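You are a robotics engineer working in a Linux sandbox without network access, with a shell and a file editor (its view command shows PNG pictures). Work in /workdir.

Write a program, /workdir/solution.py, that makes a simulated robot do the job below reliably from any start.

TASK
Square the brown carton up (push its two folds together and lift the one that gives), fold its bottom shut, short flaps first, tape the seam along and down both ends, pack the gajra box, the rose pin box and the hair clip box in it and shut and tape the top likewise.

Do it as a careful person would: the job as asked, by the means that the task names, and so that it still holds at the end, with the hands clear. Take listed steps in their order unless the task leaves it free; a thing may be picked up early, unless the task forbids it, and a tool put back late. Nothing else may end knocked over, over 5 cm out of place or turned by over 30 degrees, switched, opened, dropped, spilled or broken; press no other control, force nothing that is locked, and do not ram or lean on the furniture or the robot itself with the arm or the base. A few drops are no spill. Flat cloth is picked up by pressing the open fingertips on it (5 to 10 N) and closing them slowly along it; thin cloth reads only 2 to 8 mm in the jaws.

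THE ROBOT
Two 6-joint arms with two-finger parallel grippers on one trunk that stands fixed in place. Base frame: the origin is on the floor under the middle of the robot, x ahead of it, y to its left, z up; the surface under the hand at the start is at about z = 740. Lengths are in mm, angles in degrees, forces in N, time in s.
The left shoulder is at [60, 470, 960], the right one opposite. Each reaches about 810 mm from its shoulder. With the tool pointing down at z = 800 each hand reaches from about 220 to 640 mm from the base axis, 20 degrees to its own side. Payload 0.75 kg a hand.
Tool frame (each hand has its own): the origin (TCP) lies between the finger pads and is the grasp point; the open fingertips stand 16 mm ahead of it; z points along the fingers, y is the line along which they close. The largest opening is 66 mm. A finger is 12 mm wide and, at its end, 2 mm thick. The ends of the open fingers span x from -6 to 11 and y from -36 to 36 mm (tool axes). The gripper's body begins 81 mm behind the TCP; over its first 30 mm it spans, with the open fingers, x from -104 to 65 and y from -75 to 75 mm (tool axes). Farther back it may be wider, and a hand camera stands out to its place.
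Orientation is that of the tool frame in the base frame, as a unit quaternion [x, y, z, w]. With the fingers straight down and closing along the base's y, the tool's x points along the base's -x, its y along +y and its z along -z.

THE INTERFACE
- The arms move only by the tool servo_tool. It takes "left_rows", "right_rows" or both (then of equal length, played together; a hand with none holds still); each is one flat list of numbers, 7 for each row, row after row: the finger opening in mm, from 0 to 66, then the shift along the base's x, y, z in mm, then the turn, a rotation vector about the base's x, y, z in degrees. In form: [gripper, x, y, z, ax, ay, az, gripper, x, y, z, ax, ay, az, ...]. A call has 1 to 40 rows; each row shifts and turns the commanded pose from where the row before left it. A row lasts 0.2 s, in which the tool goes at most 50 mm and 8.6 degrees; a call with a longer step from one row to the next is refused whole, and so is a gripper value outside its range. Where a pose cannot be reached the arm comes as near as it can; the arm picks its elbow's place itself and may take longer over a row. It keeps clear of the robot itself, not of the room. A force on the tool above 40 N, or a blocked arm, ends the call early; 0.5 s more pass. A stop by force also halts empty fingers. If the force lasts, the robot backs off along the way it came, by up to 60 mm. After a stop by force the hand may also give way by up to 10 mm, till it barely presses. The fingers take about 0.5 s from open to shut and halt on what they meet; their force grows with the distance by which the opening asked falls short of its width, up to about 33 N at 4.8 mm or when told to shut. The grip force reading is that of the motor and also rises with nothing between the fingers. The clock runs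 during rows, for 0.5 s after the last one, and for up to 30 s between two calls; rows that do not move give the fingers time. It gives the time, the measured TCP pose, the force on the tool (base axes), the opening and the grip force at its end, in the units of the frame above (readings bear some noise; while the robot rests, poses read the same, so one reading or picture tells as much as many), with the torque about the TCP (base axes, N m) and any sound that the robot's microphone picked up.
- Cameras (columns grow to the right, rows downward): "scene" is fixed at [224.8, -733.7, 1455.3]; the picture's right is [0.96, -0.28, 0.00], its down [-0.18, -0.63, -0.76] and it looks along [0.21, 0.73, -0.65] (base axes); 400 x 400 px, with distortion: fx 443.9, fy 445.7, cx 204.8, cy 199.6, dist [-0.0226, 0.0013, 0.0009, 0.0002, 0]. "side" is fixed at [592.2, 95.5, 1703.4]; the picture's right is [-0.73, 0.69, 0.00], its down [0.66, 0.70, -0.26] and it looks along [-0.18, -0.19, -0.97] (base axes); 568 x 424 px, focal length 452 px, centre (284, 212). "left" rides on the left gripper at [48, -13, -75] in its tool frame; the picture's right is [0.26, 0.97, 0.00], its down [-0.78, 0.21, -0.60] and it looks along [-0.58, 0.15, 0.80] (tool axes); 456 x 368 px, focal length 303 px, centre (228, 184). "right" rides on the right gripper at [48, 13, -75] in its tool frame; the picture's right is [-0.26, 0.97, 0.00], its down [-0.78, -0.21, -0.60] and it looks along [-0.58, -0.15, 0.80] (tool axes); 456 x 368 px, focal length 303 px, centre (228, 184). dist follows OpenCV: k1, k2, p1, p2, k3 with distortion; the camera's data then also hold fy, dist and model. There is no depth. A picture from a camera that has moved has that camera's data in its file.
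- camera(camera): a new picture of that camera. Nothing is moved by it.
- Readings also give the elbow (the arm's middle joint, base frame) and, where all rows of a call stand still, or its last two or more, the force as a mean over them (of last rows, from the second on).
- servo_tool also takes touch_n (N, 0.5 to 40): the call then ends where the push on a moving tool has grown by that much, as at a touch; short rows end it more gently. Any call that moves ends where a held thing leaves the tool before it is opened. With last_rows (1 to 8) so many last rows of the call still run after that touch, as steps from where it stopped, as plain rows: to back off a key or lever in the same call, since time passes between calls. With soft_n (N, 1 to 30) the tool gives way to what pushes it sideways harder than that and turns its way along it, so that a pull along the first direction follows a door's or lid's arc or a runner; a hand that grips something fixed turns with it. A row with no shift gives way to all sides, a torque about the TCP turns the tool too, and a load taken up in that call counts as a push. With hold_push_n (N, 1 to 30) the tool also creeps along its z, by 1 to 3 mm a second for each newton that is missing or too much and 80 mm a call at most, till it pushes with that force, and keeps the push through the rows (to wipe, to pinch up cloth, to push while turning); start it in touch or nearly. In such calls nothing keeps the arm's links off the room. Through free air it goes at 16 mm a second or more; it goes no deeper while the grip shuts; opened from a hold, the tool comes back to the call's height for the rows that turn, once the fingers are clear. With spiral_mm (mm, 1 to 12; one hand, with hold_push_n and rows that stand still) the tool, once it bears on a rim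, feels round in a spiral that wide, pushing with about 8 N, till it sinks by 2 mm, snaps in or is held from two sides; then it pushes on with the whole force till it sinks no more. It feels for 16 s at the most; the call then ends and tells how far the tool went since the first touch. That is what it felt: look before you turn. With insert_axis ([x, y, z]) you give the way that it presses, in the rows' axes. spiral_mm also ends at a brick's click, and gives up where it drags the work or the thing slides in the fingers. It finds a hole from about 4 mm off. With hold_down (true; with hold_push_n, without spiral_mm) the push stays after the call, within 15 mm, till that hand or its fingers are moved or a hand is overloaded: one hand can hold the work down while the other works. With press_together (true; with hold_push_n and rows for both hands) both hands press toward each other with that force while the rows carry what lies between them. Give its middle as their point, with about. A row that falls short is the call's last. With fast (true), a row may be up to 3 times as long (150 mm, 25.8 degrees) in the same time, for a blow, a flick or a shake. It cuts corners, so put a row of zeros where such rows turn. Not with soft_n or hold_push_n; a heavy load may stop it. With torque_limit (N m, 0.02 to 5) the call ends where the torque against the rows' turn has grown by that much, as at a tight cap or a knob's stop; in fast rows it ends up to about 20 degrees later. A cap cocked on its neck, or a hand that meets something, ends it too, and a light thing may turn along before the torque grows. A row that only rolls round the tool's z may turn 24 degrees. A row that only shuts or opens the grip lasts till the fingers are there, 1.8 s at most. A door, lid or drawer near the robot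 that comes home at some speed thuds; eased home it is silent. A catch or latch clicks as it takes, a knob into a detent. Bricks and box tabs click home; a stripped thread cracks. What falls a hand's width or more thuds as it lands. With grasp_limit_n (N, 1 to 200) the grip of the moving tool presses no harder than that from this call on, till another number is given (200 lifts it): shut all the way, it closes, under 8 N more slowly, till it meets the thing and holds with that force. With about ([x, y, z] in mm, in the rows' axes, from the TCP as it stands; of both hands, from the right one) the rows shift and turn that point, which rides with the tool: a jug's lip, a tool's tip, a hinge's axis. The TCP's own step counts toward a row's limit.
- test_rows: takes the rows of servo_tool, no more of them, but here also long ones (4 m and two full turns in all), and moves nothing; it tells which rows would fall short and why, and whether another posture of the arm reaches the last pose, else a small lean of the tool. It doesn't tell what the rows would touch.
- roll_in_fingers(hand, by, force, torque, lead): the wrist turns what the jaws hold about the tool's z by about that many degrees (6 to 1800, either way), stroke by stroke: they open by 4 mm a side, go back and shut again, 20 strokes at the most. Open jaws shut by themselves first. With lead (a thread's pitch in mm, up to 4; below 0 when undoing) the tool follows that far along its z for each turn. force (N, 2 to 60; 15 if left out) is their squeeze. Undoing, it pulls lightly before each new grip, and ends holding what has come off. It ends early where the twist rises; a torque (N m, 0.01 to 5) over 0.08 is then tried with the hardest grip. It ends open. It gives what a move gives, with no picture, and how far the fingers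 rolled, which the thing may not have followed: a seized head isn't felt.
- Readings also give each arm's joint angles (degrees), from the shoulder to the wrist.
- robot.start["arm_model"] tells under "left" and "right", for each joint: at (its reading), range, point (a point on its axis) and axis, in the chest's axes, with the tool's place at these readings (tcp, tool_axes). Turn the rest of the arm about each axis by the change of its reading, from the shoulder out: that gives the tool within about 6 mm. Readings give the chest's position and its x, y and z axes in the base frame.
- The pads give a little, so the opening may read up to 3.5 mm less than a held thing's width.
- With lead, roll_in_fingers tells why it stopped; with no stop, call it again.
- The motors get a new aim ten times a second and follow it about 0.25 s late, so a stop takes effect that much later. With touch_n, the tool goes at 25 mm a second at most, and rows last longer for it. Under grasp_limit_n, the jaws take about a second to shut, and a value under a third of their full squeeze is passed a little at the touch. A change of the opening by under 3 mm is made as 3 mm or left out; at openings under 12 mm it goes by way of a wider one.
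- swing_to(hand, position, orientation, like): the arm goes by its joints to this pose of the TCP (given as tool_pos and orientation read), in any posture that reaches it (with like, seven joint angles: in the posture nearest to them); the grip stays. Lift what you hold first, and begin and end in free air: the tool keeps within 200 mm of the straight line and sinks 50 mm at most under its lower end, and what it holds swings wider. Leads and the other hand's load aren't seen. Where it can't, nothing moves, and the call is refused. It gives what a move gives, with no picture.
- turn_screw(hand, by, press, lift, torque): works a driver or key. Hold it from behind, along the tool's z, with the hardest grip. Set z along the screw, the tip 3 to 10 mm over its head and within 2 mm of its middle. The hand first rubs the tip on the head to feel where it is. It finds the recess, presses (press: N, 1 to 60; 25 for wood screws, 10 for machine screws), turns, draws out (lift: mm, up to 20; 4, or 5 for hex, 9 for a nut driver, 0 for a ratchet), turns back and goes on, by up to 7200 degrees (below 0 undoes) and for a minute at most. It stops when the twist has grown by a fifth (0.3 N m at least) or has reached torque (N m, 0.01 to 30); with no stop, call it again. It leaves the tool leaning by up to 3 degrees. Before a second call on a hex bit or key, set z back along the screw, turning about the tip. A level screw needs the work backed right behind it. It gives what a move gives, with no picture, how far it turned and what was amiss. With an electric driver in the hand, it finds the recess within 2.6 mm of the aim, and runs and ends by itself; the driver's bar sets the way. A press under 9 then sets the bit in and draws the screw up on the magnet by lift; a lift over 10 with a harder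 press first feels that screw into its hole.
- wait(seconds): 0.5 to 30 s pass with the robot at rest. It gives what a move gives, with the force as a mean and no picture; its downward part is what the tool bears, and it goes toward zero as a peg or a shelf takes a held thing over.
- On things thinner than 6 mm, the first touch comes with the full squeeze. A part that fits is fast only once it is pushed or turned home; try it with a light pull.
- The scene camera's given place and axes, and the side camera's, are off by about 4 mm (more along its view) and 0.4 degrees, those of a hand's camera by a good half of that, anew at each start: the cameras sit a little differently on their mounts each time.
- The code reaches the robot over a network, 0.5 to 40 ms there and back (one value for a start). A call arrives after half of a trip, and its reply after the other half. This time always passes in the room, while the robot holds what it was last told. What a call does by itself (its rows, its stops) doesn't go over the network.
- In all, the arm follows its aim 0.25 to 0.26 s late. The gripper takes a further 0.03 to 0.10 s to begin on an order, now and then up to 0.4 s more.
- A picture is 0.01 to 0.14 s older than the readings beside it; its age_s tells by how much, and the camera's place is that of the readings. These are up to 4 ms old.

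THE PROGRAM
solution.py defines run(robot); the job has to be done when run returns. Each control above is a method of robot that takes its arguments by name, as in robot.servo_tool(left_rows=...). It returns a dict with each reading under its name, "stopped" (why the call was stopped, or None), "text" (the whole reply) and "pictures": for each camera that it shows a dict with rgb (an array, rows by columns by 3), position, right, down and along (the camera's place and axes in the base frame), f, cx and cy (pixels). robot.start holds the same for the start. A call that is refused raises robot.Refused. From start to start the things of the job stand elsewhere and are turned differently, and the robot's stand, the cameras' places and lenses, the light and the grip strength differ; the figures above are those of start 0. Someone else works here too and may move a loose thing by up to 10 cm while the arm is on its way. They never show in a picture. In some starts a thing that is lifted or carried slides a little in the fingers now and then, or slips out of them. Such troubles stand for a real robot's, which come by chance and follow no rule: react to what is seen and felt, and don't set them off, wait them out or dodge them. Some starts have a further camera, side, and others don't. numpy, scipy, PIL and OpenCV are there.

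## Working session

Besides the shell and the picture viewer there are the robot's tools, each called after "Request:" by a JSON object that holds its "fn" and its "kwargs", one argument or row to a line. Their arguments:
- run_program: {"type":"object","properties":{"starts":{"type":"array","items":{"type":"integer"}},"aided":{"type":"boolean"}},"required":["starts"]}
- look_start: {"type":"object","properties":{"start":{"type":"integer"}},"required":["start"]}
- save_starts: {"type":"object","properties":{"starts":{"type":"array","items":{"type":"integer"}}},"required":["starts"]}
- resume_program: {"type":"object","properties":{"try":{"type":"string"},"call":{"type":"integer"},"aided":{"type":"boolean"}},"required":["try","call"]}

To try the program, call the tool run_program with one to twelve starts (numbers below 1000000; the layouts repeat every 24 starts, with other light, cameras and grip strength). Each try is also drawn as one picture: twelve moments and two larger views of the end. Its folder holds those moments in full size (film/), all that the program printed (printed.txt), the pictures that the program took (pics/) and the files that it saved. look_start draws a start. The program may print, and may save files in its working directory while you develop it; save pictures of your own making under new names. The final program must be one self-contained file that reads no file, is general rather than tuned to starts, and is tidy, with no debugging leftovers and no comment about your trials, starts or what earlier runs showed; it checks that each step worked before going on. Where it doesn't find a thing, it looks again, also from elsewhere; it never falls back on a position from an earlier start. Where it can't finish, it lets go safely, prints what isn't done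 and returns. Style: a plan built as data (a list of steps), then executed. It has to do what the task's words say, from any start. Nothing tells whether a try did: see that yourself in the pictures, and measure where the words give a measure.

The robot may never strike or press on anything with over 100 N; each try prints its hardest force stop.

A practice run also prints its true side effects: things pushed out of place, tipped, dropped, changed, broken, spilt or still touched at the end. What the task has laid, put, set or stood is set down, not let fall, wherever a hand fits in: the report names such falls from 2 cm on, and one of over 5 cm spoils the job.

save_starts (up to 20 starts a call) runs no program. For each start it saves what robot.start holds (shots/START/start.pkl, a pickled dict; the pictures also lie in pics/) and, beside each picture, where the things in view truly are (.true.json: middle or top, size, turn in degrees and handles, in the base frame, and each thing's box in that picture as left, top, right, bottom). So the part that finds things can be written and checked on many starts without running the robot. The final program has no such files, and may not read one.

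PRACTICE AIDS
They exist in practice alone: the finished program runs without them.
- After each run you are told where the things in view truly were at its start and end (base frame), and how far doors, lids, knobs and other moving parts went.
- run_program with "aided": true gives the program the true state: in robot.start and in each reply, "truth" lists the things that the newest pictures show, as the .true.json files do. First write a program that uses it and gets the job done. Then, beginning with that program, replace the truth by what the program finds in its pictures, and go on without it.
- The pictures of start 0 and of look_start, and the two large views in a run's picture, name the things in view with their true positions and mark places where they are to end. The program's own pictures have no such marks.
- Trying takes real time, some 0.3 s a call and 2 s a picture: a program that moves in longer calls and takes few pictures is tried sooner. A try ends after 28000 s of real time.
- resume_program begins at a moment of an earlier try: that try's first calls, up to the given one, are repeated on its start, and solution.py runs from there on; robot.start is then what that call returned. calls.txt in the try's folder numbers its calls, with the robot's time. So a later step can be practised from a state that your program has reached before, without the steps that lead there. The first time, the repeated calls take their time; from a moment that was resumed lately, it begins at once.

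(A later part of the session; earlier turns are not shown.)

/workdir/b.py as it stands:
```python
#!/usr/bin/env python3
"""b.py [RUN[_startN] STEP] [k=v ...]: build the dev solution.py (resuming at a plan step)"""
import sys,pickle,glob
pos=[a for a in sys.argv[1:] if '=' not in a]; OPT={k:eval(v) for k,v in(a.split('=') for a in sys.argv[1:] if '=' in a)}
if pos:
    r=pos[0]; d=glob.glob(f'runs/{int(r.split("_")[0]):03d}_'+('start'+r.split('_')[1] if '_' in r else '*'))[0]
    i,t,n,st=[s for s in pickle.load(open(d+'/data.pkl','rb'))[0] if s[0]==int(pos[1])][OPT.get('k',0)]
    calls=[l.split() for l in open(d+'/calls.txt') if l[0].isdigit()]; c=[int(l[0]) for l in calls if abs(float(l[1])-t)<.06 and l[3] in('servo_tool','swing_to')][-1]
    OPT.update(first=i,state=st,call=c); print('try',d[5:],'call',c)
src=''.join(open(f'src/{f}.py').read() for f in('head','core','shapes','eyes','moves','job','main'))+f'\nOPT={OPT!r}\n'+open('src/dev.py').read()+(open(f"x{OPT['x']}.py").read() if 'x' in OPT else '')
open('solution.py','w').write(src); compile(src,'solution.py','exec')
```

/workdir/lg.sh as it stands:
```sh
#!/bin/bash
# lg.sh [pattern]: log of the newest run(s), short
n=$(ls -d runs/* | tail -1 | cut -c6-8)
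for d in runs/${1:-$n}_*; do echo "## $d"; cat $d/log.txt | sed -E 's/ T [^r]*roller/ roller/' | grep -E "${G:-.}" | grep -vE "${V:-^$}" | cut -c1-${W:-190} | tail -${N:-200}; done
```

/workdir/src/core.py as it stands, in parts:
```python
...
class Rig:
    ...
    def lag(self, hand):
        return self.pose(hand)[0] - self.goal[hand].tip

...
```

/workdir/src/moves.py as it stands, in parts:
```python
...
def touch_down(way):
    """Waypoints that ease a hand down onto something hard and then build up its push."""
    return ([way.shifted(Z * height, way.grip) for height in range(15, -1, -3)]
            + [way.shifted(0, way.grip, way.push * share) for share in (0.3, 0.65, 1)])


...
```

```bash
cd /workdir && ./lg.sh 098 | cut -c1-200
```

```text
## runs/098_start1
== 11 _probe  [449|172] L[288 -3 908] e[-3 -1 2] F[0 -1 20] g65 T 371,-26,161 sh89 f90,90,90,90
  moved? Gun share 0.79 area 9687 d 3
grip t461.1 g23.2 F24.3 z743 tilt0 rel[-0.  0.  7.] in[-40. -16. -26.]
30 t462.3 g21.9 F23.3 z768 tilt8 rel[-0. -7. -0.] in[-40. -17. -26.]
80 t463.9 g21.9 F23.4 z821 tilt25 rel[  0. -25.  -0.] in[-37. -17. -26.]
160 t465.9 g21.9 F24.0 z900 tilt44 rel[ -0. -44.  -0.] in[-36. -17. -25.]
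0/31 t467.1 g21.9 F24.0 z920 tilt43 rel[  1. -45.  -0.] in[-35. -18. -25.]
3/31 t468.3 g21.9 F24.5 z942 tilt43 rel[ -0. -46.   0.] in[-35. -20. -25.]
6/31 t469.4 g21.9 F24.0 z964 tilt45 rel[  0. -46.   0.] in[-36. -20. -26.]
9/31 t470.6 g21.9 F24.2 z986 tilt49 rel[  0. -46.   0.] in[-37. -22. -27.]
12/31 t471.8 g21.9 F23.9 z1008 tilt54 rel[ -0. -47.  -0.] in[-37. -22. -28.]
   HEARD thud
   STOPPED stopped in row 3 (right hand): the held thing left the tool; the commanded pose is now the measured one
!! TROUBLE ['_probe:2038', 'must:944']
   [474|198] L[288 -4 911] e[-2 -1 5] F[0 0 7] g66 R[477 -451 1038] e[0 0 0] F[1 1 1] g0 roller[ -1. -573. -116.] lean-95 sw4 tw6 rel[155. 25. 26.] in[-196. 168. -303.]
!! FAILED RuntimeError('stopped in row 3 (right hand): the held thing left the tool') ['run:2020', 'execute:1860', 'f:2013']
[474|200] L[288 -4 911] e[-2 -1 5] F[0 0 7] g66 R[477 -451 1038] e[0 0 0] F[1 1 1] g0 roller[ -2. -574. -118.] lean-95 sw3 tw5 rel[156. 25. 26.] in[-198. 172. -301.]
real 55s
```

```bash
cd /workdir
./b.py
```

```text
(no output)
```

Request:
{"fn": "run_program", "kwargs": {
  "starts": [0,4,6,7,9,10,11,14],
  "aided": true
}}

```text
start 0: the program ran to its end; ended at 2309 s after 1046 calls; force stops 0; side effects: none; picture: runs/099_start0/film.png
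truly, at the start (base frame, mm): gajra box middle [310.0, 107.0, 758.0], turned 60.0 degrees; brown carton inside top [397.0, -149.0, 813.0], turned -125.0 degrees; rose pin box middle [439.0, 51.0, 755.0], turned -34.0 degrees; hair clip box middle [628.0, 142.0, 757.0], turned -115.0 degrees; brown carton left bottom flap middle [384.0, -103.0, 748.0], turned to 0.0 degrees (shut 90.0, open 0.0); brown carton front bottom flap middle [363.0, -125.0, 742.0], turned to 0.0 degrees (shut 90.0, open 0.0); brown carton back bottom flap middle [283.0, -240.0, 751.0], turned to 0.0 degrees (shut 90.0, open 0.0); brown carton left wall middle [447.0, -147.0, 748.0], turned to 2.0 degrees (shut 90.0, open 0.0); brown carton right bottom flap middle [268.0, -266.0, 744.0], turned to -0.0 degrees (shut 90.0, open 0.0); brown carton back wall middle [349.0, -286.0, 751.0], turned to 178.0 degrees (shut 90.0, open 0.0); brown carton right wall middle [332.0, -311.0, 744.0], turned to 2.0 degrees (shut 90.0, open 0.0); brown carton left top flap middle [510.0, -192.0, 748.0], turned to 0.0 degrees (shut 90.0, open 0.0); brown carton front top flap middle [496.0, -219.0, 742.0], turned to 0.0 degrees (shut 90.0, open 0.0); brown carton back top flap middle [416.0, -333.0, 751.0], turned to 0.0 degrees (shut 90.0, open 0.0); brown carton right top flap middle [395.0, -356.0, 744.0], turned to -0.0 degrees (shut 90.0, open 0.0); red tape gun middle [416.0, -457.0, 769.0], turned 11.0 degrees
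truly, at the end (base frame, mm): brown carton middle [350.0, -71.0, 787.0], turned 158.0 degrees; silk kerchief middle [413.0, -691.0, 765.0], its own corners [[305.0, -710.0, 804.0], [325.0, -595.0, 740.0], [553.0, -729.0, 741.0], [463.0, -815.0, 776.0]], 27% lying open; red tape gun middle [431.0, -471.0, 769.0], turned 13.0 degrees; brown carton right top flap middle [314.0, 21.0, 829.0], turned to 90.0 degrees (shut 90.0, open 0.0); brown carton back top flap middle [387.0, 30.0, 833.0], turned to 90.3 degrees (shut 90.0, open 0.0); brown carton back wall middle [400.0, 64.0, 787.0], turned to 91.6 degrees (shut 90.0, open 0.0); brown carton right wall middle [280.0, 34.0, 787.0], turned to 88.4 degrees (shut 90.0, open 0.0)
truly, parts that move: brown carton left bottom flap turns from 90 (shut) to 0 (open) degrees: 0 at the start, -0.3 to 139.3 on the way, 89.7 at the end; brown carton front bottom flap turns from 90 (shut) to 0 (open) degrees: 0 at the start, 0 to 90.4 on the way, 90 at the end; brown carton back bottom flap turns from 90 (shut) to 0 (open) degrees: 0 at the start, 0 to 90.4 on the way, 90 at the end; brown carton left wall turns from 90 (shut) to 0 (open) degrees: 2 at the start, 2 to 135 on the way, 88.4 at the end; brown carton right bottom flap turns from 90 (shut) to 0 (open) degrees: -0 at the start, -0 to 141.3 on the way, 89.7 at the end; brown carton back wall turns from 90 (shut) to 0 (open) degrees: 178 at the start, 45 to 178 on the way, 91.6 at the end; brown carton right wall turns from 90 (shut) to 0 (open) degrees: 2 at the start, 2 to 135 on the way, 88.4 at the end; brown carton left top flap turns from 90 (shut) to 0 (open) degrees: 0 at the start, 0 to 129.5 on the way, 90 at the end

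start 4: the program ran to its end; ended at 2657 s after 1230 calls; force stops 0; side effects: none; picture: runs/099_start4/film.png
truly, at the start (base frame, mm): brown carton middle [439.0, -140.0, 742.0], turned -88.0 degrees; gajra box middle [303.0, 68.0, 758.0], turned 88.0 degrees; brown carton inside top [400.0, -141.0, 813.0], turned -88.0 degrees; rose pin box middle [416.0, 136.0, 755.0], turned -105.0 degrees; hair clip box middle [506.0, 98.0, 757.0], turned -107.0 degrees; brown carton left bottom flap middle [361.0, -113.0, 748.0], turned to 0.0 degrees (shut 90.0, open 0.0); brown carton front bottom flap middle [358.0, -143.0, 742.0], turned to 0.0 degrees (shut 90.0, open 0.0); brown carton left wall middle [438.0, -110.0, 748.0], turned to 2.0 degrees (shut 90.0, open 0.0); brown carton back bottom flap middle [364.0, -283.0, 751.0], turned to 0.0 degrees (shut 90.0, open 0.0); brown carton back wall middle [445.0, -280.0, 751.0], turned to 178.0 degrees (shut 90.0, open 0.0); brown carton left top flap middle [515.0, -106.0, 748.0], turned to 0.0 degrees (shut 90.0, open 0.0); brown carton front top flap middle [520.0, -136.0, 742.0], turned to 0.0 degrees (shut 90.0, open 0.0); brown carton back top flap middle [526.0, -276.0, 751.0], turned to -0.0 degrees (shut 90.0, open 0.0); carton leaflet middle [655.0, -183.0, 873.0], turned -89.0 degrees; red tape gun middle [432.0, -499.0, 769.0], turned 3.0 degrees
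truly, at the end (base frame, mm): brown carton middle [356.0, -73.0, 787.0], turned 159.0 degrees; silk kerchief middle [413.0, -691.0, 765.0], its own corners [[305.0, -710.0, 804.0], [325.0, -595.0, 740.0], [553.0, -729.0, 741.0], [463.0, -815.0, 776.0]], 27% lying open; red tape gun middle [434.0, -503.0, 769.0], turned 3.0 degrees; brown carton right top flap middle [320.0, 18.0, 829.0], turned to 90.0 degrees (shut 90.0, open 0.0); brown carton back top flap middle [395.0, 28.0, 833.0], turned to 90.3 degrees (shut 90.0, open 0.0); brown carton back wall middle [408.0, 61.0, 787.0], turned to 90.3 degrees (shut 90.0, open 0.0); brown carton right wall middle [287.0, 31.0, 787.0], turned to 89.7 degrees (shut 90.0, open 0.0)
truly, parts that move: brown carton left bottom flap turns from 90 (shut) to 0 (open) degrees: 0 at the start, 0 to 133.2 on the way, 89.7 at the end; brown carton front bottom flap turns from 90 (shut) to 0 (open) degrees: 0 at the start, 0 to 90.3 on the way, 90 at the end; brown carton left wall turns from 90 (shut) to 0 (open) degrees: 2 at the start, 2 to 135 on the way, 89.7 at the end; brown carton back bottom flap turns from 90 (shut) to 0 (open) degrees: 0 at the start, -1.3 to 90.3 on the way, 90 at the end; brown carton back wall turns from 90 (shut) to 0 (open) degrees: 178 at the start, 45 to 178 on the way, 90.3 at the end; brown carton left top flap turns from 90 (shut) to 0 (open) degrees: 0 at the start, 0 to 129.5 on the way, 90 at the end; brown carton front top flap turns from 90 (shut) to 0 (open) degrees: 0 at the start, -0.5 to 90.3 on the way, 90 at the end; brown carton back top flap turns from 90 (shut) to 0 (open) degrees: -0 at the start, -113.4 to 90.3 on the way, 90.3 at the end

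start 6: the program ran to its end; ended at 920 s after 374 calls; force stops 5, the hardest at 66 N; side effects: none; picture: runs/099_start6/film.png
truly, at the start (base frame, mm): gajra box middle [390.0, 175.0, 758.0], turned 152.0 degrees; brown carton inside top [332.0, -82.0, 813.0], turned -60.0 degrees; rose pin box middle [699.0, 173.0, 755.0], turned -49.0 degrees; hair clip box middle [523.0, 91.0, 757.0], turned 48.0 degrees; brown carton left bottom flap middle [284.0, -75.0, 748.0], turned to 0.0 degrees (shut 90.0, open 0.0); brown carton front bottom flap middle [296.0, -103.0, 742.0], turned to 0.0 degrees (shut 90.0, open 0.0); brown carton left wall middle [351.0, -36.0, 748.0], turned to 2.0 degrees (shut 90.0, open 0.0); brown carton back bottom flap middle [366.0, -224.0, 751.0], turned to 0.0 degrees (shut 90.0, open 0.0); brown carton back wall middle [437.0, -183.0, 751.0], turned to 178.0 degrees (shut 90.0, open 0.0); brown carton left top flap middle [418.0, 3.0, 748.0], turned to 0.0 degrees (shut 90.0, open 0.0); brown carton front top flap middle [436.0, -21.0, 742.0], turned to 0.0 degrees (shut 90.0, open 0.0); brown carton right bottom flap middle [385.0, -248.0, 744.0], turned to -0.0 degrees (shut 90.0, open 0.0); brown carton right wall middle [452.0, -209.0, 744.0], turned to 2.0 degrees (shut 90.0, open 0.0); brown carton back top flap middle [507.0, -142.0, 751.0], turned to 0.0 degrees (shut 90.0, open 0.0); brown carton right top flap middle [519.0, -170.0, 744.0], turned to -0.0 degrees (shut 90.0, open 0.0); red tape gun middle [441.0, -393.0, 769.0], turned -1.0 degrees
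truly, at the end (base frame, mm): brown carton middle [368.0, -66.0, 856.0], turned 0.0 degrees; gajra box middle [325.0, 239.0, 758.0], turned -179.0 degrees; brown carton inside top [367.0, 5.0, 896.0], turned 0.0 degrees; rose pin box middle [699.0, 173.0, 755.0], turned -49.0 degrees; hair clip box middle [453.0, 242.0, 757.0], turned 1.0 degrees; silk kerchief middle [463.0, -641.0, 765.0], its own corners [[355.0, -660.0, 804.0], [375.0, -545.0, 740.0], [603.0, -679.0, 741.0], [513.0, -765.0, 776.0]], 27% lying open; brown carton back wall middle [368.0, 77.0, 856.0], turned to 90.7 degrees (shut 90.0, open 0.0); brown carton back bottom flap middle [369.0, 42.0, 902.0], turned to 90.2 degrees (shut 90.0, open 0.0); brown carton left bottom flap middle [302.0, 5.0, 898.0], turned to 89.9 degrees (shut 90.0, open 0.0); red tape gun middle [444.0, -402.0, 769.0], turned -4.0 degrees; brown carton left wall middle [266.0, 5.0, 856.0], turned to 89.3 degrees (shut 90.0, open 0.0); brown carton right bottom flap middle [434.0, 6.0, 898.0], turned to 89.9 degrees (shut 90.0, open 0.0)
truly, parts that move: brown carton left bottom flap turns from 90 (shut) to 0 (open) degrees: 0 at the start, -0.2 to 135.2 on the way, 89.9 at the end; brown carton front bottom flap turns from 90 (shut) to 0 (open) degrees: 0 at the start, -0.4 to 90.3 on the way, 90.2 at the end; brown carton left wall turns from 90 (shut) to 0 (open) degrees: 2 at the start, 2 to 135 on the way, 89.3 at the end; brown carton back bottom flap turns from 90 (shut) to 0 (open) degrees: 0 at the start, -2.1 to 90.4 on the way, 90.2 at the end; brown carton back wall turns from 90 (shut) to 0 (open) degrees: 178 at the start, 45 to 178 on the way, 90.7 at the end; brown carton left top flap turns from 90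 (shut) to 0 (open) degrees: 0 at the start, -1.3 to 0 on the way, -1.3 at the end; brown carton front top flap turns from 90 (shut) to 0 (open) degrees: 0 at the start, -12.9 to 2.7 on the way, -8.4 at the end; brown carton right bottom flap turns from 90 (shut) to 0 (open) degrees: -0 at the start, -0 to 132.8 on the way, 89.9 at the end

start 7: the program ran to its end; ended at 724 s after 290 calls; force stops 0; side effects: none; picture: runs/099_start7/film.png
truly, at the start (base frame, mm): gajra box middle [349.0, 160.0, 758.0], turned -168.0 degrees; brown carton inside top [370.0, -97.0, 813.0], turned -70.0 degrees; rose pin box middle [494.0, 107.0, 755.0], turned 159.0 degrees; hair clip box middle [644.0, 159.0, 757.0], turned -176.0 degrees; brown carton back bottom flap middle [379.0, -243.0, 751.0], turned to 0.0 degrees (shut 90.0, open 0.0); brown carton back wall middle [456.0, -215.0, 751.0], turned to 178.0 degrees (shut 90.0, open 0.0); brown carton front bottom flap middle [331.0, -112.0, 742.0], turned to 0.0 degrees (shut 90.0, open 0.0); brown carton left bottom flap middle [324.0, -82.0, 748.0], turned to 0.0 degrees (shut 90.0, open 0.0); brown carton left wall middle [396.0, -55.0, 748.0], turned to 2.0 degrees (shut 90.0, open 0.0); brown carton back top flap middle [532.0, -186.0, 751.0], turned to 0.0 degrees (shut 90.0, open 0.0); brown carton front top flap middle [483.0, -55.0, 742.0], turned to 0.0 degrees (shut 90.0, open 0.0); brown carton left top flap middle [469.0, -28.0, 748.0], turned to 0.0 degrees (shut 90.0, open 0.0); red tape gun middle [446.0, -442.0, 769.0], turned -2.0 degrees; carton leaflet middle [709.0, -131.0, 873.0], turned -84.0 degrees
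truly, at the end (base frame, mm): brown carton middle [355.0, -130.0, 856.0], turned -5.0 degrees; gajra box middle [328.0, 231.0, 758.0], turned -179.0 degrees; brown carton inside top [362.0, -59.0, 896.0], turned -5.0 degrees; rose pin box middle [468.0, 233.0, 755.0], turned -179.0 degrees; hair clip box middle [644.0, 159.0, 757.0], turned -176.0 degrees; silk kerchief middle [463.0, -641.0, 765.0], its own corners [[355.0, -660.0, 804.0], [375.0, -545.0, 740.0], [603.0, -679.0, 741.0], [513.0, -765.0, 776.0]], 27% lying open; red tape gun middle [446.0, -442.0, 769.0], turned -2.0 degrees; brown carton front bottom flap middle [355.0, -131.0, 938.0], turned to -0.4 degrees (shut 90.0, open 0.0)
truly, parts that move: brown carton back bottom flap turns from 90 (shut) to 0 (open) degrees: 0 at the start, -0.4 to 2.9 on the way, 1.2 at the end; brown carton back wall turns from 90 (shut) to 0 (open) degrees: 178 at the start, 45 to 178 on the way, 92.7 at the end; brown carton front bottom flap turns from 90 (shut) to 0 (open) degrees: 0 at the start, -1.3 to 0.1 on the way, -0.4 at the end; brown carton left bottom flap turns from 90 (shut) to 0 (open) degrees: 0 at the start, 0 to 137.1 on the way, 78.8 at the end; brown carton left wall turns from 90 (shut) to 0 (open) degrees: 2 at the start, 2 to 135 on the way, 87.3 at the end; brown carton back top flap turns from 90 (shut) to 0 (open) degrees: 0 at the start, -0.1 to 1.9 on the way, 0.8 at the end; brown carton front top flap turns from 90 (shut) to 0 (open) degrees: 0 at the start, 0 to 1.8 on the way, 0.7 at the end; brown carton left top flap turns from 90 (shut) to 0 (open) degrees: 0 at the start, 0 to 0 on the way, 0 at the end

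start 9: the program ran to its end; ended at 733 s after 312 calls; force stops 1, the hardest at 48 N; side effects: none; picture: runs/099_start9/film.png
truly, at the start (base frame, mm): gajra box middle [383.0, 162.0, 758.0], turned -173.0 degrees; brown carton inside top [386.0, -122.0, 813.0], turned -102.0 degrees; rose pin box middle [500.0, 33.0, 755.0], turned -174.0 degrees; hair clip box middle [626.0, 151.0, 757.0], turned -68.0 degrees; brown carton left bottom flap middle [355.0, -85.0, 748.0], turned to 0.0 degrees (shut 90.0, open 0.0); brown carton front bottom flap middle [345.0, -113.0, 742.0], turned to 0.0 degrees (shut 90.0, open 0.0); brown carton back bottom flap middle [315.0, -250.0, 751.0], turned to 0.0 degrees (shut 90.0, open 0.0); brown carton left wall middle [431.0, -101.0, 748.0], turned to 2.0 degrees (shut 90.0, open 0.0); brown carton back wall middle [394.0, -268.0, 751.0], turned to 178.0 degrees (shut 90.0, open 0.0); brown carton right bottom flap middle [312.0, -280.0, 744.0], turned to -0.0 degrees (shut 90.0, open 0.0); brown carton right wall middle [388.0, -297.0, 744.0], turned to 2.0 degrees (shut 90.0, open 0.0); brown carton left top flap middle [506.0, -118.0, 748.0], turned to 0.0 degrees (shut 90.0, open 0.0); brown carton front top flap middle [504.0, -148.0, 742.0], turned to 0.0 degrees (shut 90.0, open 0.0); brown carton back top flap middle [474.0, -285.0, 751.0], turned to 0.0 degrees (shut 90.0, open 0.0); brown carton right top flap middle [463.0, -314.0, 744.0], turned to -0.0 degrees (shut 90.0, open 0.0)
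truly, at the end (base frame, mm): brown carton middle [305.0, -88.0, 856.0], turned -35.0 degrees; gajra box middle [380.0, 179.0, 758.0], turned -171.0 degrees; brown carton inside top [347.0, -29.0, 896.0], turned -35.0 degrees; rose pin box middle [525.0, 192.0, 755.0], turned 179.0 degrees; hair clip box middle [626.0, 151.0, 757.0], turned -68.0 degrees; brown carton front bottom flap middle [326.0, -58.0, 902.0], turned to 90.2 degrees (shut 90.0, open 0.0); red tape gun middle [460.0, -471.0, 769.0], turned -14.0 degrees; brown carton right bottom flap middle [402.0, -67.0, 898.0], turned to 90.0 degrees (shut 90.0, open 0.0); brown carton right wall middle [431.0, -88.0, 856.0], turned to 89.3 degrees (shut 90.0, open 0.0); brown carton front top flap middle [305.0, -88.0, 775.0], turned to 0.3 degrees (shut 90.0, open 0.0); brown carton left bottom flap middle [293.0, 9.0, 898.0], turned to 90.0 degrees (shut 90.0, open 0.0); brown carton left wall middle [264.0, 29.0, 856.0], turned to 89.3 degrees (shut 90.0, open 0.0); brown carton back wall middle [389.0, 29.0, 856.0], turned to 90.7 degrees (shut 90.0, open 0.0); brown carton back bottom flap middle [369.0, 0.0, 901.0], turned to 90.3 degrees (shut 90.0, open 0.0); brown carton right top flap middle [431.0, -88.0, 779.0], turned to -0.2 degrees (shut 90.0, open 0.0)
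truly, parts that move: brown carton left bottom flap turns from 90 (shut) to 0 (open) degrees: 0 at the start, -0.1 to 134.6 on the way, 90 at the end; brown carton front bottom flap turns from 90 (shut) to 0 (open) degrees: 0 at the start, 0 to 90.4 on the way, 90.2 at the end; brown carton back bottom flap turns from 90 (shut) to 0 (open) degrees: 0 at the start, -1.9 to 90.3 on the way, 90.3 at the end; brown carton left wall turns from 90 (shut) to 0 (open) degrees: 2 at the start, 2 to 135 on the way, 89.3 at the end; brown carton back wall turns from 90 (shut) to 0 (open) degrees: 178 at the start, 45 to 178 on the way, 90.7 at the end; brown carton right bottom flap turns from 90 (shut) to 0 (open) degrees: -0 at the start, -0 to 137.2 on the way, 90 at the end; brown carton right wall turns from 90 (shut) to 0 (open) degrees: 2 at the start, 2 to 135 on the way, 89.3 at the end; brown carton left top flap turns from 90 (shut) to 0 (open) degrees: 0 at the start, 0 to 0.2 on the way, 0.2 at the end

start 10: the program ran to its end; ended at 718 s after 278 calls; force stops 0; side effects: none; picture: runs/099_start10/film.png
truly, at the start (base frame, mm): brown carton middle [443.0, -66.0, 742.0], turned -90.0 degrees; gajra box middle [342.0, 102.0, 758.0], turned -2.0 degrees; brown carton inside top [403.0, -66.0, 813.0], turned -90.0 degrees; rose pin box middle [405.0, 202.0, 755.0], turned 43.0 degrees; hair clip box middle [633.0, 141.0, 757.0], turned 63.0 degrees; brown carton left bottom flap middle [366.0, -36.0, 748.0], turned to 0.0 degrees (shut 90.0, open 0.0); brown carton front bottom flap middle [362.0, -66.0, 742.0], turned to 0.0 degrees (shut 90.0, open 0.0); brown carton back bottom flap middle [362.0, -206.0, 751.0], turned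 to 0.0 degrees (shut 90.0, open 0.0); brown carton left wall middle [443.0, -36.0, 748.0], turned to 2.0 degrees (shut 90.0, open 0.0); brown carton back wall middle [443.0, -206.0, 751.0], turned to 178.0 degrees (shut 90.0, open 0.0); brown carton right bottom flap middle [366.0, -236.0, 744.0], turned to -0.0 degrees (shut 90.0, open 0.0); brown carton right wall middle [443.0, -236.0, 744.0], turned to 2.0 degrees (shut 90.0, open 0.0); brown carton left top flap middle [520.0, -36.0, 748.0], turned to 0.0 degrees (shut 90.0, open 0.0); brown carton front top flap middle [524.0, -66.0, 742.0], turned to 0.0 degrees (shut 90.0, open 0.0); brown carton back top flap middle [524.0, -206.0, 751.0], turned to 0.0 degrees (shut 90.0, open 0.0); brown carton right top flap middle [520.0, -236.0, 744.0], turned to -0.0 degrees (shut 90.0, open 0.0)
truly, at the end (base frame, mm): brown carton middle [315.0, -87.0, 856.0], turned -16.0 degrees; gajra box middle [293.0, 204.0, 758.0], turned -89.0 degrees; brown carton inside top [335.0, -18.0, 896.0], turned -16.0 degrees; rose pin box middle [396.0, 242.0, 755.0], turned -180.0 degrees; hair clip box middle [567.0, 179.0, 757.0], turned 63.0 degrees; silk kerchief middle [463.0, -641.0, 765.0], its own corners [[355.0, -660.0, 804.0], [375.0, -545.0, 740.0], [603.0, -679.0, 741.0], [513.0, -765.0, 776.0]], 27% lying open; brown carton back bottom flap middle [350.0, 22.0, 924.0], turned to 53.0 degrees (shut 90.0, open 0.0); brown carton back wall middle [358.0, 50.0, 856.0], turned to 91.6 degrees (shut 90.0, open 0.0); brown carton left bottom flap middle [273.0, -1.0, 899.0], turned to 88.1 degrees (shut 90.0, open 0.0); red tape gun middle [462.0, -437.0, 769.0], turned 2.0 degrees; brown carton left wall middle [239.0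, 10.0, 856.0], turned to 88.4 degrees (shut 90.0, open 0.0)
truly, parts that move: brown carton left bottom flap turns from 90 (shut) to 0 (open) degrees: 0 at the start, 0 to 132.3 on the way, 88.1 at the end; brown carton front bottom flap turns from 90 (shut) to 0 (open) degrees: 0 at the start, 0 to 90.4 on the way, 53 at the end; brown carton back bottom flap turns from 90 (shut) to 0 (open) degrees: 0 at the start, -0.3 to 90.4 on the way, 53 at the end; brown carton left wall turns from 90 (shut) to 0 (open) degrees: 2 at the start, 2 to 135 on the way, 88.4 at the end; brown carton back wall turns from 90 (shut) to 0 (open) degrees: 178 at the start, 45 to 178 on the way, 91.6 at the end; brown carton right bottom flap turns from 90 (shut) to 0 (open) degrees: -0 at the start, -0.1 to 132 on the way, 88.1 at the end; brown carton right wall turns from 90 (shut) to 0 (open) degrees: 2 at the start, 2 to 135 on the way, 88.4 at the end; brown carton left top flap turns from 90 (shut) to 0 (open) degrees: 0 at the start, 0 to 0 on the way, -0 at the end

start 11: the program ran to its end; ended at 369 s after 169 calls; force stops 0; side effects: none; picture: runs/099_start11/film.png
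truly, at the start (base frame, mm): gajra box middle [345.0, 148.0, 758.0], turned -106.0 degrees; brown carton inside top [424.0, -106.0, 813.0], turned -111.0 degrees; rose pin box middle [517.0, 125.0, 755.0], turned -121.0 degrees; hair clip box middle [658.0, 160.0, 757.0], turned 8.0 degrees; brown carton back bottom flap middle [336.0, -222.0, 751.0], turned to 0.0 degrees (shut 90.0, open 0.0); brown carton right bottom flap middle [329.0, -251.0, 744.0], turned to -0.0 degrees (shut 90.0, open 0.0); brown carton front bottom flap middle [385.0, -91.0, 742.0], turned to 0.0 degrees (shut 90.0, open 0.0); brown carton back wall middle [412.0, -251.0, 751.0], turned to 178.0 degrees (shut 90.0, open 0.0); brown carton left bottom flap middle [399.0, -64.0, 748.0], turned to 0.0 degrees (shut 90.0, open 0.0); brown carton right wall middle [401.0, -279.0, 744.0], turned to 2.0 degrees (shut 90.0, open 0.0); brown carton left wall middle [472.0, -91.0, 748.0], turned to 2.0 degrees (shut 90.0, open 0.0); brown carton back top flap middle [488.0, -279.0, 751.0], turned to 0.0 degrees (shut 90.0, open 0.0); brown carton right top flap middle [474.0, -306.0, 744.0], turned to -0.0 degrees (shut 90.0, open 0.0); brown carton front top flap middle [537.0, -148.0, 742.0], turned to 0.0 degrees (shut 90.0, open 0.0); brown carton left top flap middle [544.0, -119.0, 748.0], turned to 0.0 degrees (shut 90.0, open 0.0)
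truly, at the end (base frame, mm): brown carton middle [416.0, -110.0, 742.0], turned -87.0 degrees; gajra box middle [318.0, 191.0, 758.0], turned -179.0 degrees; brown carton inside top [376.0, -112.0, 813.0], turned -87.0 degrees; rose pin box middle [517.0, 125.0, 755.0], turned -121.0 degrees; hair clip box middle [658.0, 160.0, 757.0], turned 8.0 degrees; silk kerchief middle [463.0, -691.0, 765.0], its own corners [[355.0, -710.0, 804.0], [375.0, -595.0, 740.0], [603.0, -729.0, 741.0], [513.0, -815.0, 776.0]], 27% lying open
truly, parts that move: brown carton back bottom flap turns from 90 (shut) to 0 (open) degrees: 0 at the start, 0 to 0 on the way, -0 at the end; brown carton right bottom flap turns from 90 (shut) to 0 (open) degrees: -0 at the start, -0 to -0 on the way, -0 at the end; brown carton front bottom flap turns from 90 (shut) to 0 (open) degrees: 0 at the start, 0 to 0.1 on the way, 0.1 at the end; brown carton back wall turns from 90 (shut) to 0 (open) degrees: 178 at the start, 80.8 to 178 on the way, 131.4 at the end; brown carton left bottom flap turns from 90 (shut) to 0 (open) degrees: 0 at the start, 0 to 0.4 on the way, 0.4 at the end; brown carton right wall turns from 90 (shut) to 0 (open) degrees: 2 at the start, 2 to 48.6 on the way, 48.6 at the end; brown carton left wall turns from 90 (shut) to 0 (open) degrees: 2 at the start, 2 to 99.2 on the way, 48.6 at the end; brown carton back top flap turns from 90 (shut) to 0 (open) degrees: 0 at the start, 0 to 0 on the way, 0 at the end

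start 14: the program ran to its end; ended at 1242 s after 615 calls; force stops 0; side effects: none; picture: runs/099_start14/film.png
truly, at the start (base frame, mm): brown carton middle [397.0, -129.0, 742.0], turned -90.0 degrees; gajra box middle [297.0, 59.0, 758.0], turned 108.0 degrees; brown carton inside top [358.0, -129.0, 813.0], turned -90.0 degrees; rose pin box middle [520.0, 185.0, 755.0], turned 10.0 degrees; hair clip box middle [429.0, 52.0, 757.0], turned -49.0 degrees; brown carton left bottom flap middle [320.0, -99.0, 748.0], turned to 0.0 degrees (shut 90.0, open 0.0); brown carton front bottom flap middle [316.0, -129.0, 742.0], turned to 0.0 degrees (shut 90.0, open 0.0); brown carton left wall middle [397.0, -99.0, 748.0], turned to 2.0 degrees (shut 90.0, open 0.0); brown carton back bottom flap middle [315.0, -269.0, 751.0], turned to 0.0 degrees (shut 90.0, open 0.0); brown carton back wall middle [396.0, -269.0, 751.0], turned to 178.0 degrees (shut 90.0, open 0.0); brown carton right bottom flap middle [319.0, -299.0, 744.0], turned to -0.0 degrees (shut 90.0, open 0.0); brown carton left top flap middle [475.0, -100.0, 748.0], turned to 0.0 degrees (shut 90.0, open 0.0); brown carton right wall middle [396.0, -300.0, 744.0], turned to 2.0 degrees (shut 90.0, open 0.0); brown carton front top flap middle [478.0, -130.0, 742.0], turned to 0.0 degrees (shut 90.0, open 0.0); brown carton back top flap middle [478.0, -270.0, 751.0], turned to 0.0 degrees (shut 90.0, open 0.0); carton leaflet middle [630.0, -96.0, 873.0], turned -85.0 degrees
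truly, at the end (base frame, mm): brown carton middle [397.0, -129.0, 742.0], turned -90.0 degrees; gajra box middle [334.0, 193.0, 758.0], turned -179.0 degrees; brown carton inside top [358.0, -129.0, 813.0], turned -90.0 degrees; rose pin box middle [520.0, 185.0, 755.0], turned 10.0 degrees; hair clip box middle [334.0, 98.0, 757.0], turned -39.0 degrees; red tape gun middle [416.0, -469.0, 769.0], turned 14.0 degrees; brown carton right bottom flap middle [319.0, -299.0, 744.0], turned to -0.0 degrees (shut 90.0, open 0.0); brown carton back bottom flap middle [315.0, -269.0, 751.0], turned to 0.0 degrees (shut 90.0, open 0.0); brown carton right wall middle [396.0, -300.0, 744.0], turned to 2.0 degrees (shut 90.0, open 0.0); brown carton back wall middle [396.0, -269.0, 751.0], turned to 178.0 degrees (shut 90.0, open 0.0); silk kerchief middle [413.0, -691.0, 765.0], its own corners [[305.0, -710.0, 804.0], [325.0, -595.0, 740.0], [553.0, -729.0, 741.0], [463.0, -815.0, 776.0]], 27% lying open; brown carton back top flap middle [478.0, -270.0, 751.0], turned to 0.0 degrees (shut 90.0, open 0.0)
truly, parts that move: brown carton left bottom flap turns from 90 (shut) to 0 (open) degrees: 0 at the start, 0 to 0 on the way, 0 at the end; brown carton front bottom flap turns from 90 (shut) to 0 (open) degrees: 0 at the start, 0 to 0 on the way, 0 at the end; brown carton left wall turns from 90 (shut) to 0 (open) degrees: 2 at the start, 2 to 2 on the way, 2 at the end; brown carton back bottom flap turns from 90 (shut) to 0 (open) degrees: 0 at the start, 0 to 0 on the way, 0 at the end; brown carton back wall turns from 90 (shut) to 0 (open) degrees: 178 at the start, 178 to 178 on the way, 178 at the end; brown carton right bottom flap turns from 90 (shut) to 0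 (open) degrees: -0 at the start, -0 to -0 on the way, -0 at the end; brown carton left top flap turns from 90 (shut) to 0 (open) degrees: 0 at the start, 0 to 0 on the way, 0 at the end; brown carton right wall turns from 90 (shut) to 0 (open) degrees: 2 at the start, 2 to 2 on the way, 2 at the end
```

```bash
cd /workdir && cat > tr.sh <<'EOF'
#!/bin/bash
# tr.sh NNN [B] [M]: context of the first M troubles of each start of a run
for d in $(ls -d runs/$1_* | sort -V); do echo "## $d $(grep -c TROUBLE $d/log.txt) troubles; $(tail -2 $d/log.txt | cut -c1-60 | tr '\n' ' ')"; sed -E 's/ T [^r]*roller/ roller/; s/\.([ ]|\])/\1/g; s/ lag[0-9]+//g' $d/log.txt | grep -m${3:-1} -B${2:-5} -A2 TROUBLE | cut -c1-${W:-170}; done
EOF
chmod +x tr.sh; ./tr.sh 099 7
```

```text
## runs/099_start0 5 troubles; !! GAVE UP shut and tape the top real 4041s 
  roll_wall 1 18 rips False g22
  carton 372,-22,161 sh90 f90,90,90,90 err 7,-2,-2 T 364,-20,162 sh92 f90,90,90,90
  roll_wall 1 -18 rips False g22
  carton 372,-25,162 sh90 f90,90,90,90 err 7,-4,-1 T 364,-20,162 sh92 f90,90,90,90
  roll_wall 1 36 rips False g21
  carton 372,-23,160 sh90 f90,90,90,90 err 8,-3,-2 T 364,-20,162 sh92 f90,90,90,90
  roll_wall 1 -36 rips False g21
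!! TROUBLE ['tape_seam:1672', 'until_taped:1647']
   [1428|605] L[388 29 843] e[-2 2 2] F[0 0 27] g50 R[371 13 1103] e[4 -1 -1] F[-1 0 -6] g21 roller[7 34 57] lean12 sw6 tw6 rel[-4 -3 3] in[-198 41 -28]
Trying to shut and tape the top: the tape does not stick to the near wall.
## runs/099_start4 5 troubles; !! GAVE UP shut and tape the top real 5197s 
   HEARD snap
  roll_wall -1 -18 rips 2 g19
  roll_wall 1 -18 rips False g19
  roll_wall 1 0 rips False g19
  roll_wall 1 -36 rips False g19
  roll_wall 1 18 rips False g19
  roll_wall 1 -54 rips False g19
!! TROUBLE ['tape_seam:1672', 'until_taped:1647']
   [1546|670] L[393 29 839] e[-3 3 -2] F[0 0 24] g50 R[378 28 1104] e[2 -1 0] F[-1 0 -4] g19 roller[-1 30 68] lean14 sw4 tw-3 rel[4 -1 1] in[-190 38 -34]
Trying to shut and tape the top: the tape does not stick to the near wall.
## runs/099_start6 6 troubles; !! GAVE UP make room for the hand real 1223s 
  roll_wall -1 0 rips 2 g22
   HEARD snap
  roll_wall 1 0 rips 2 g22
== 13 end_taping  [604|239] L[373 31 910] e[-1 1 5] F[0 -1 30] g50 R[344 -12 1145] e[0 -1 -4] F[-3 -2 -4] g22 roller[16 -5 53] lean11 sw5 tw-0 rel[-2 -1 4] in[-183 33 -24
== 14 push_aside  [643|251] T 359,-21,161 sh89 f90,90,90,90
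== 15 turn_over  [658|258] T 332,-94,160 sh89 f90,90,90,90
   SHORT right row 2 (row 2: the arm would meet the robot's body; short by 3.0 mm and 0.0 degrees)
!! TROUBLE ['turn_over:1728', 'must:944']
   [684|267] L[393 -30 828] e[0 0 0] F[3 4 0] g22 R[343 -169 827] e[0 0 0] F[-2 -4 0] g22 T 366,-98,162 sh89 f90,90,90,90
Trying to turn the carton over: a hand fell short.
## runs/099_start7 5 troubles; !! GAVE UP shut and tape the bottom real 868s 
== 5 squeeze_open  [203|76] T 425,-128,-83 sh2
== 6 stand_up  [253|96] T 427,-108,-84 sh57
== 7 bend_square  [272|102] R[444 -155 897] e[2 -1 2] F[0 1 0] g3 T 385,-126,-91 sh62 f-0,-0,0,0
== 8 fold_short_flap near [324|117] T 367,-167,149 sh88 f0,0,-0,-0
== 9 fold_short_flap far [355|129] T 358,-161,148 sh87 f79,-1,-0,-0
== 10 shut_long_flaps  [384|141] T 370,-163,145 sh87 f79,-1,76,-0
  moved? Carton share 0.76 area 32536 d 23
!! TROUBLE ['shut_long_flaps:1508', 'bend_both:1490', 'confirm:1053']
   [425|160] L[277 76 969] e[-3 0 1] F[0 -1 1] g44 R[349 -57 981] e[0 3 -2] F[-2 -3 -1] g66 T 354,-37,168 sh87 f79,-0,76,1
Trying to shut and tape the bottom: something has been moved.
## runs/099_start9 5 troubles; !! GAVE UP shut and tape the bottom real 1026s 
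   HEARD snap
  roll_wall -1 0 rips 1 g22
   margin right [ 530  -82 1127] [  56    4   82 -175  -40  155] -> [  28   24   57 -142  -61  129] -7
   margin right [ 354  -22 1148] [  23   34   54 -132  -65  127] -> [  55    0   87 -173  -39  152] -5
  roll_wall -1 18 rips False g22
   margin right [ 515  -82 1127] [  55    0   87 -173  -39  152] -> [  34   15   70 -155  -46  148] -34
   SHORT right row 1 (row 1: joint 4 at its end (1 is at the shoulder); short by 7.0 mm and 2.0 degrees)
!! TROUBLE ['g:1935', 'roll_wall:1617', 'roll:1587', 'must:944']
   [559|242] L[393 29 908] e[0 4 3] F[0 1 26] g50 R[354 -20 1147] e[0 0 0] F[-1 -4 -6] g22 roller[-22 -21 55] lean15 sw7 tw-20 rel[ 3 -39 -2] in[-183 38 -27]
Trying to shut and tape the bottom: a hand fell short.
## runs/099_start10 5 troubles; !! GAVE UP shut and tape the bottom real 914s 
== 5 squeeze_open  [238|83] T 415,-131,-86 sh2
== 6 stand_up  [290|103] T 412,-95,-87 sh60
== 7 bend_square  [311|110] R[441 -158 896] e[-1 -2 1] F[0 0 1] g3 T 374,-125,-92 sh64 f-0,-0,0,0
== 8 fold_short_flap near [362|125] T 366,-163,149 sh88 f0,0,-0,-0
== 9 fold_short_flap far [396|137] T 354,-151,151 sh87 f75,0,-0,-0
== 10 shut_long_flaps  [427|149] T 369,-156,148 sh87 f75,0,75,-0
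  moved? Carton share 0.91 area 48464 d 26
!! TROUBLE ['shut_long_flaps:1508', 'bend_both:1490', 'confirm:1053']
   [472|169] L[286 74 965] e[-2 -1 -2] F[0 -1 1] g44 R[360 -61 981] e[-2 0 -2] F[-3 -2 0] g66 T 358,-39,169 sh87 f75,0,75,0
Trying to shut and tape the bottom: something has been moved.
## runs/099_start11 5 troubles; !! GAVE UP square the carton up real 425s 
== 2 find_stance  [112|40] T 437,-185,-111 sh2
== 3 clear_table  [112|40] T 437,-185,-111 sh2
  close left gajra 343,156,73 err -2,8,-1
== 4 slide_flat  [155|54] T 437,-185,-111 sh2
== 5 squeeze_open  [183|63] T 418,-181,-87 sh2
== 6 stand_up  [234|83] T 419,-155,-87 sh49
   SHORT right row 3 (row 3: the arm would meet the robot's body; short by 5.0 mm and 1.0 degrees)
!! TROUBLE ['stand_up:1349', 'must:944']
   [244|89] R[302 -193 854] e[0 0 0] F[0 0 1] g66 T 418,-156,-87 sh49
Trying to square the carton up: a hand fell short.
## runs/099_start14 5 troubles; !! GAVE UP square the carton up real 1501s 
  gun red t 418,-463,16 err 2,6,2
  table 266,226 leaflet 537,-99 carton 396,-194,-90 sh2 T 396,-199,-90 sh2 [0 0 0 0 0 0] [0 0 0 0 0 0]
== 1 calibrate  [7|4] T 396,-199,-90 sh2
  table 266,221 leaflet 534,-105 carton 394,-200,-91 sh2 T 396,-199,-90 sh2 [ 0.4 -0.4  0.1  0.2 -0.2 -1.5] [-0.2  0.3 -0.1 -1.2  1.8  2.8]
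== 2 find_stance  [105|38] T 396,-199,-90 sh2
== 3 clear_table  [105|38] T 396,-199,-90 sh2
  close left hair clip box None
!! TROUBLE ['clear_table:1239']
   [382|164] T 396,-199,-90 sh2
Trying to square the carton up: there is no room for the boxes.
```

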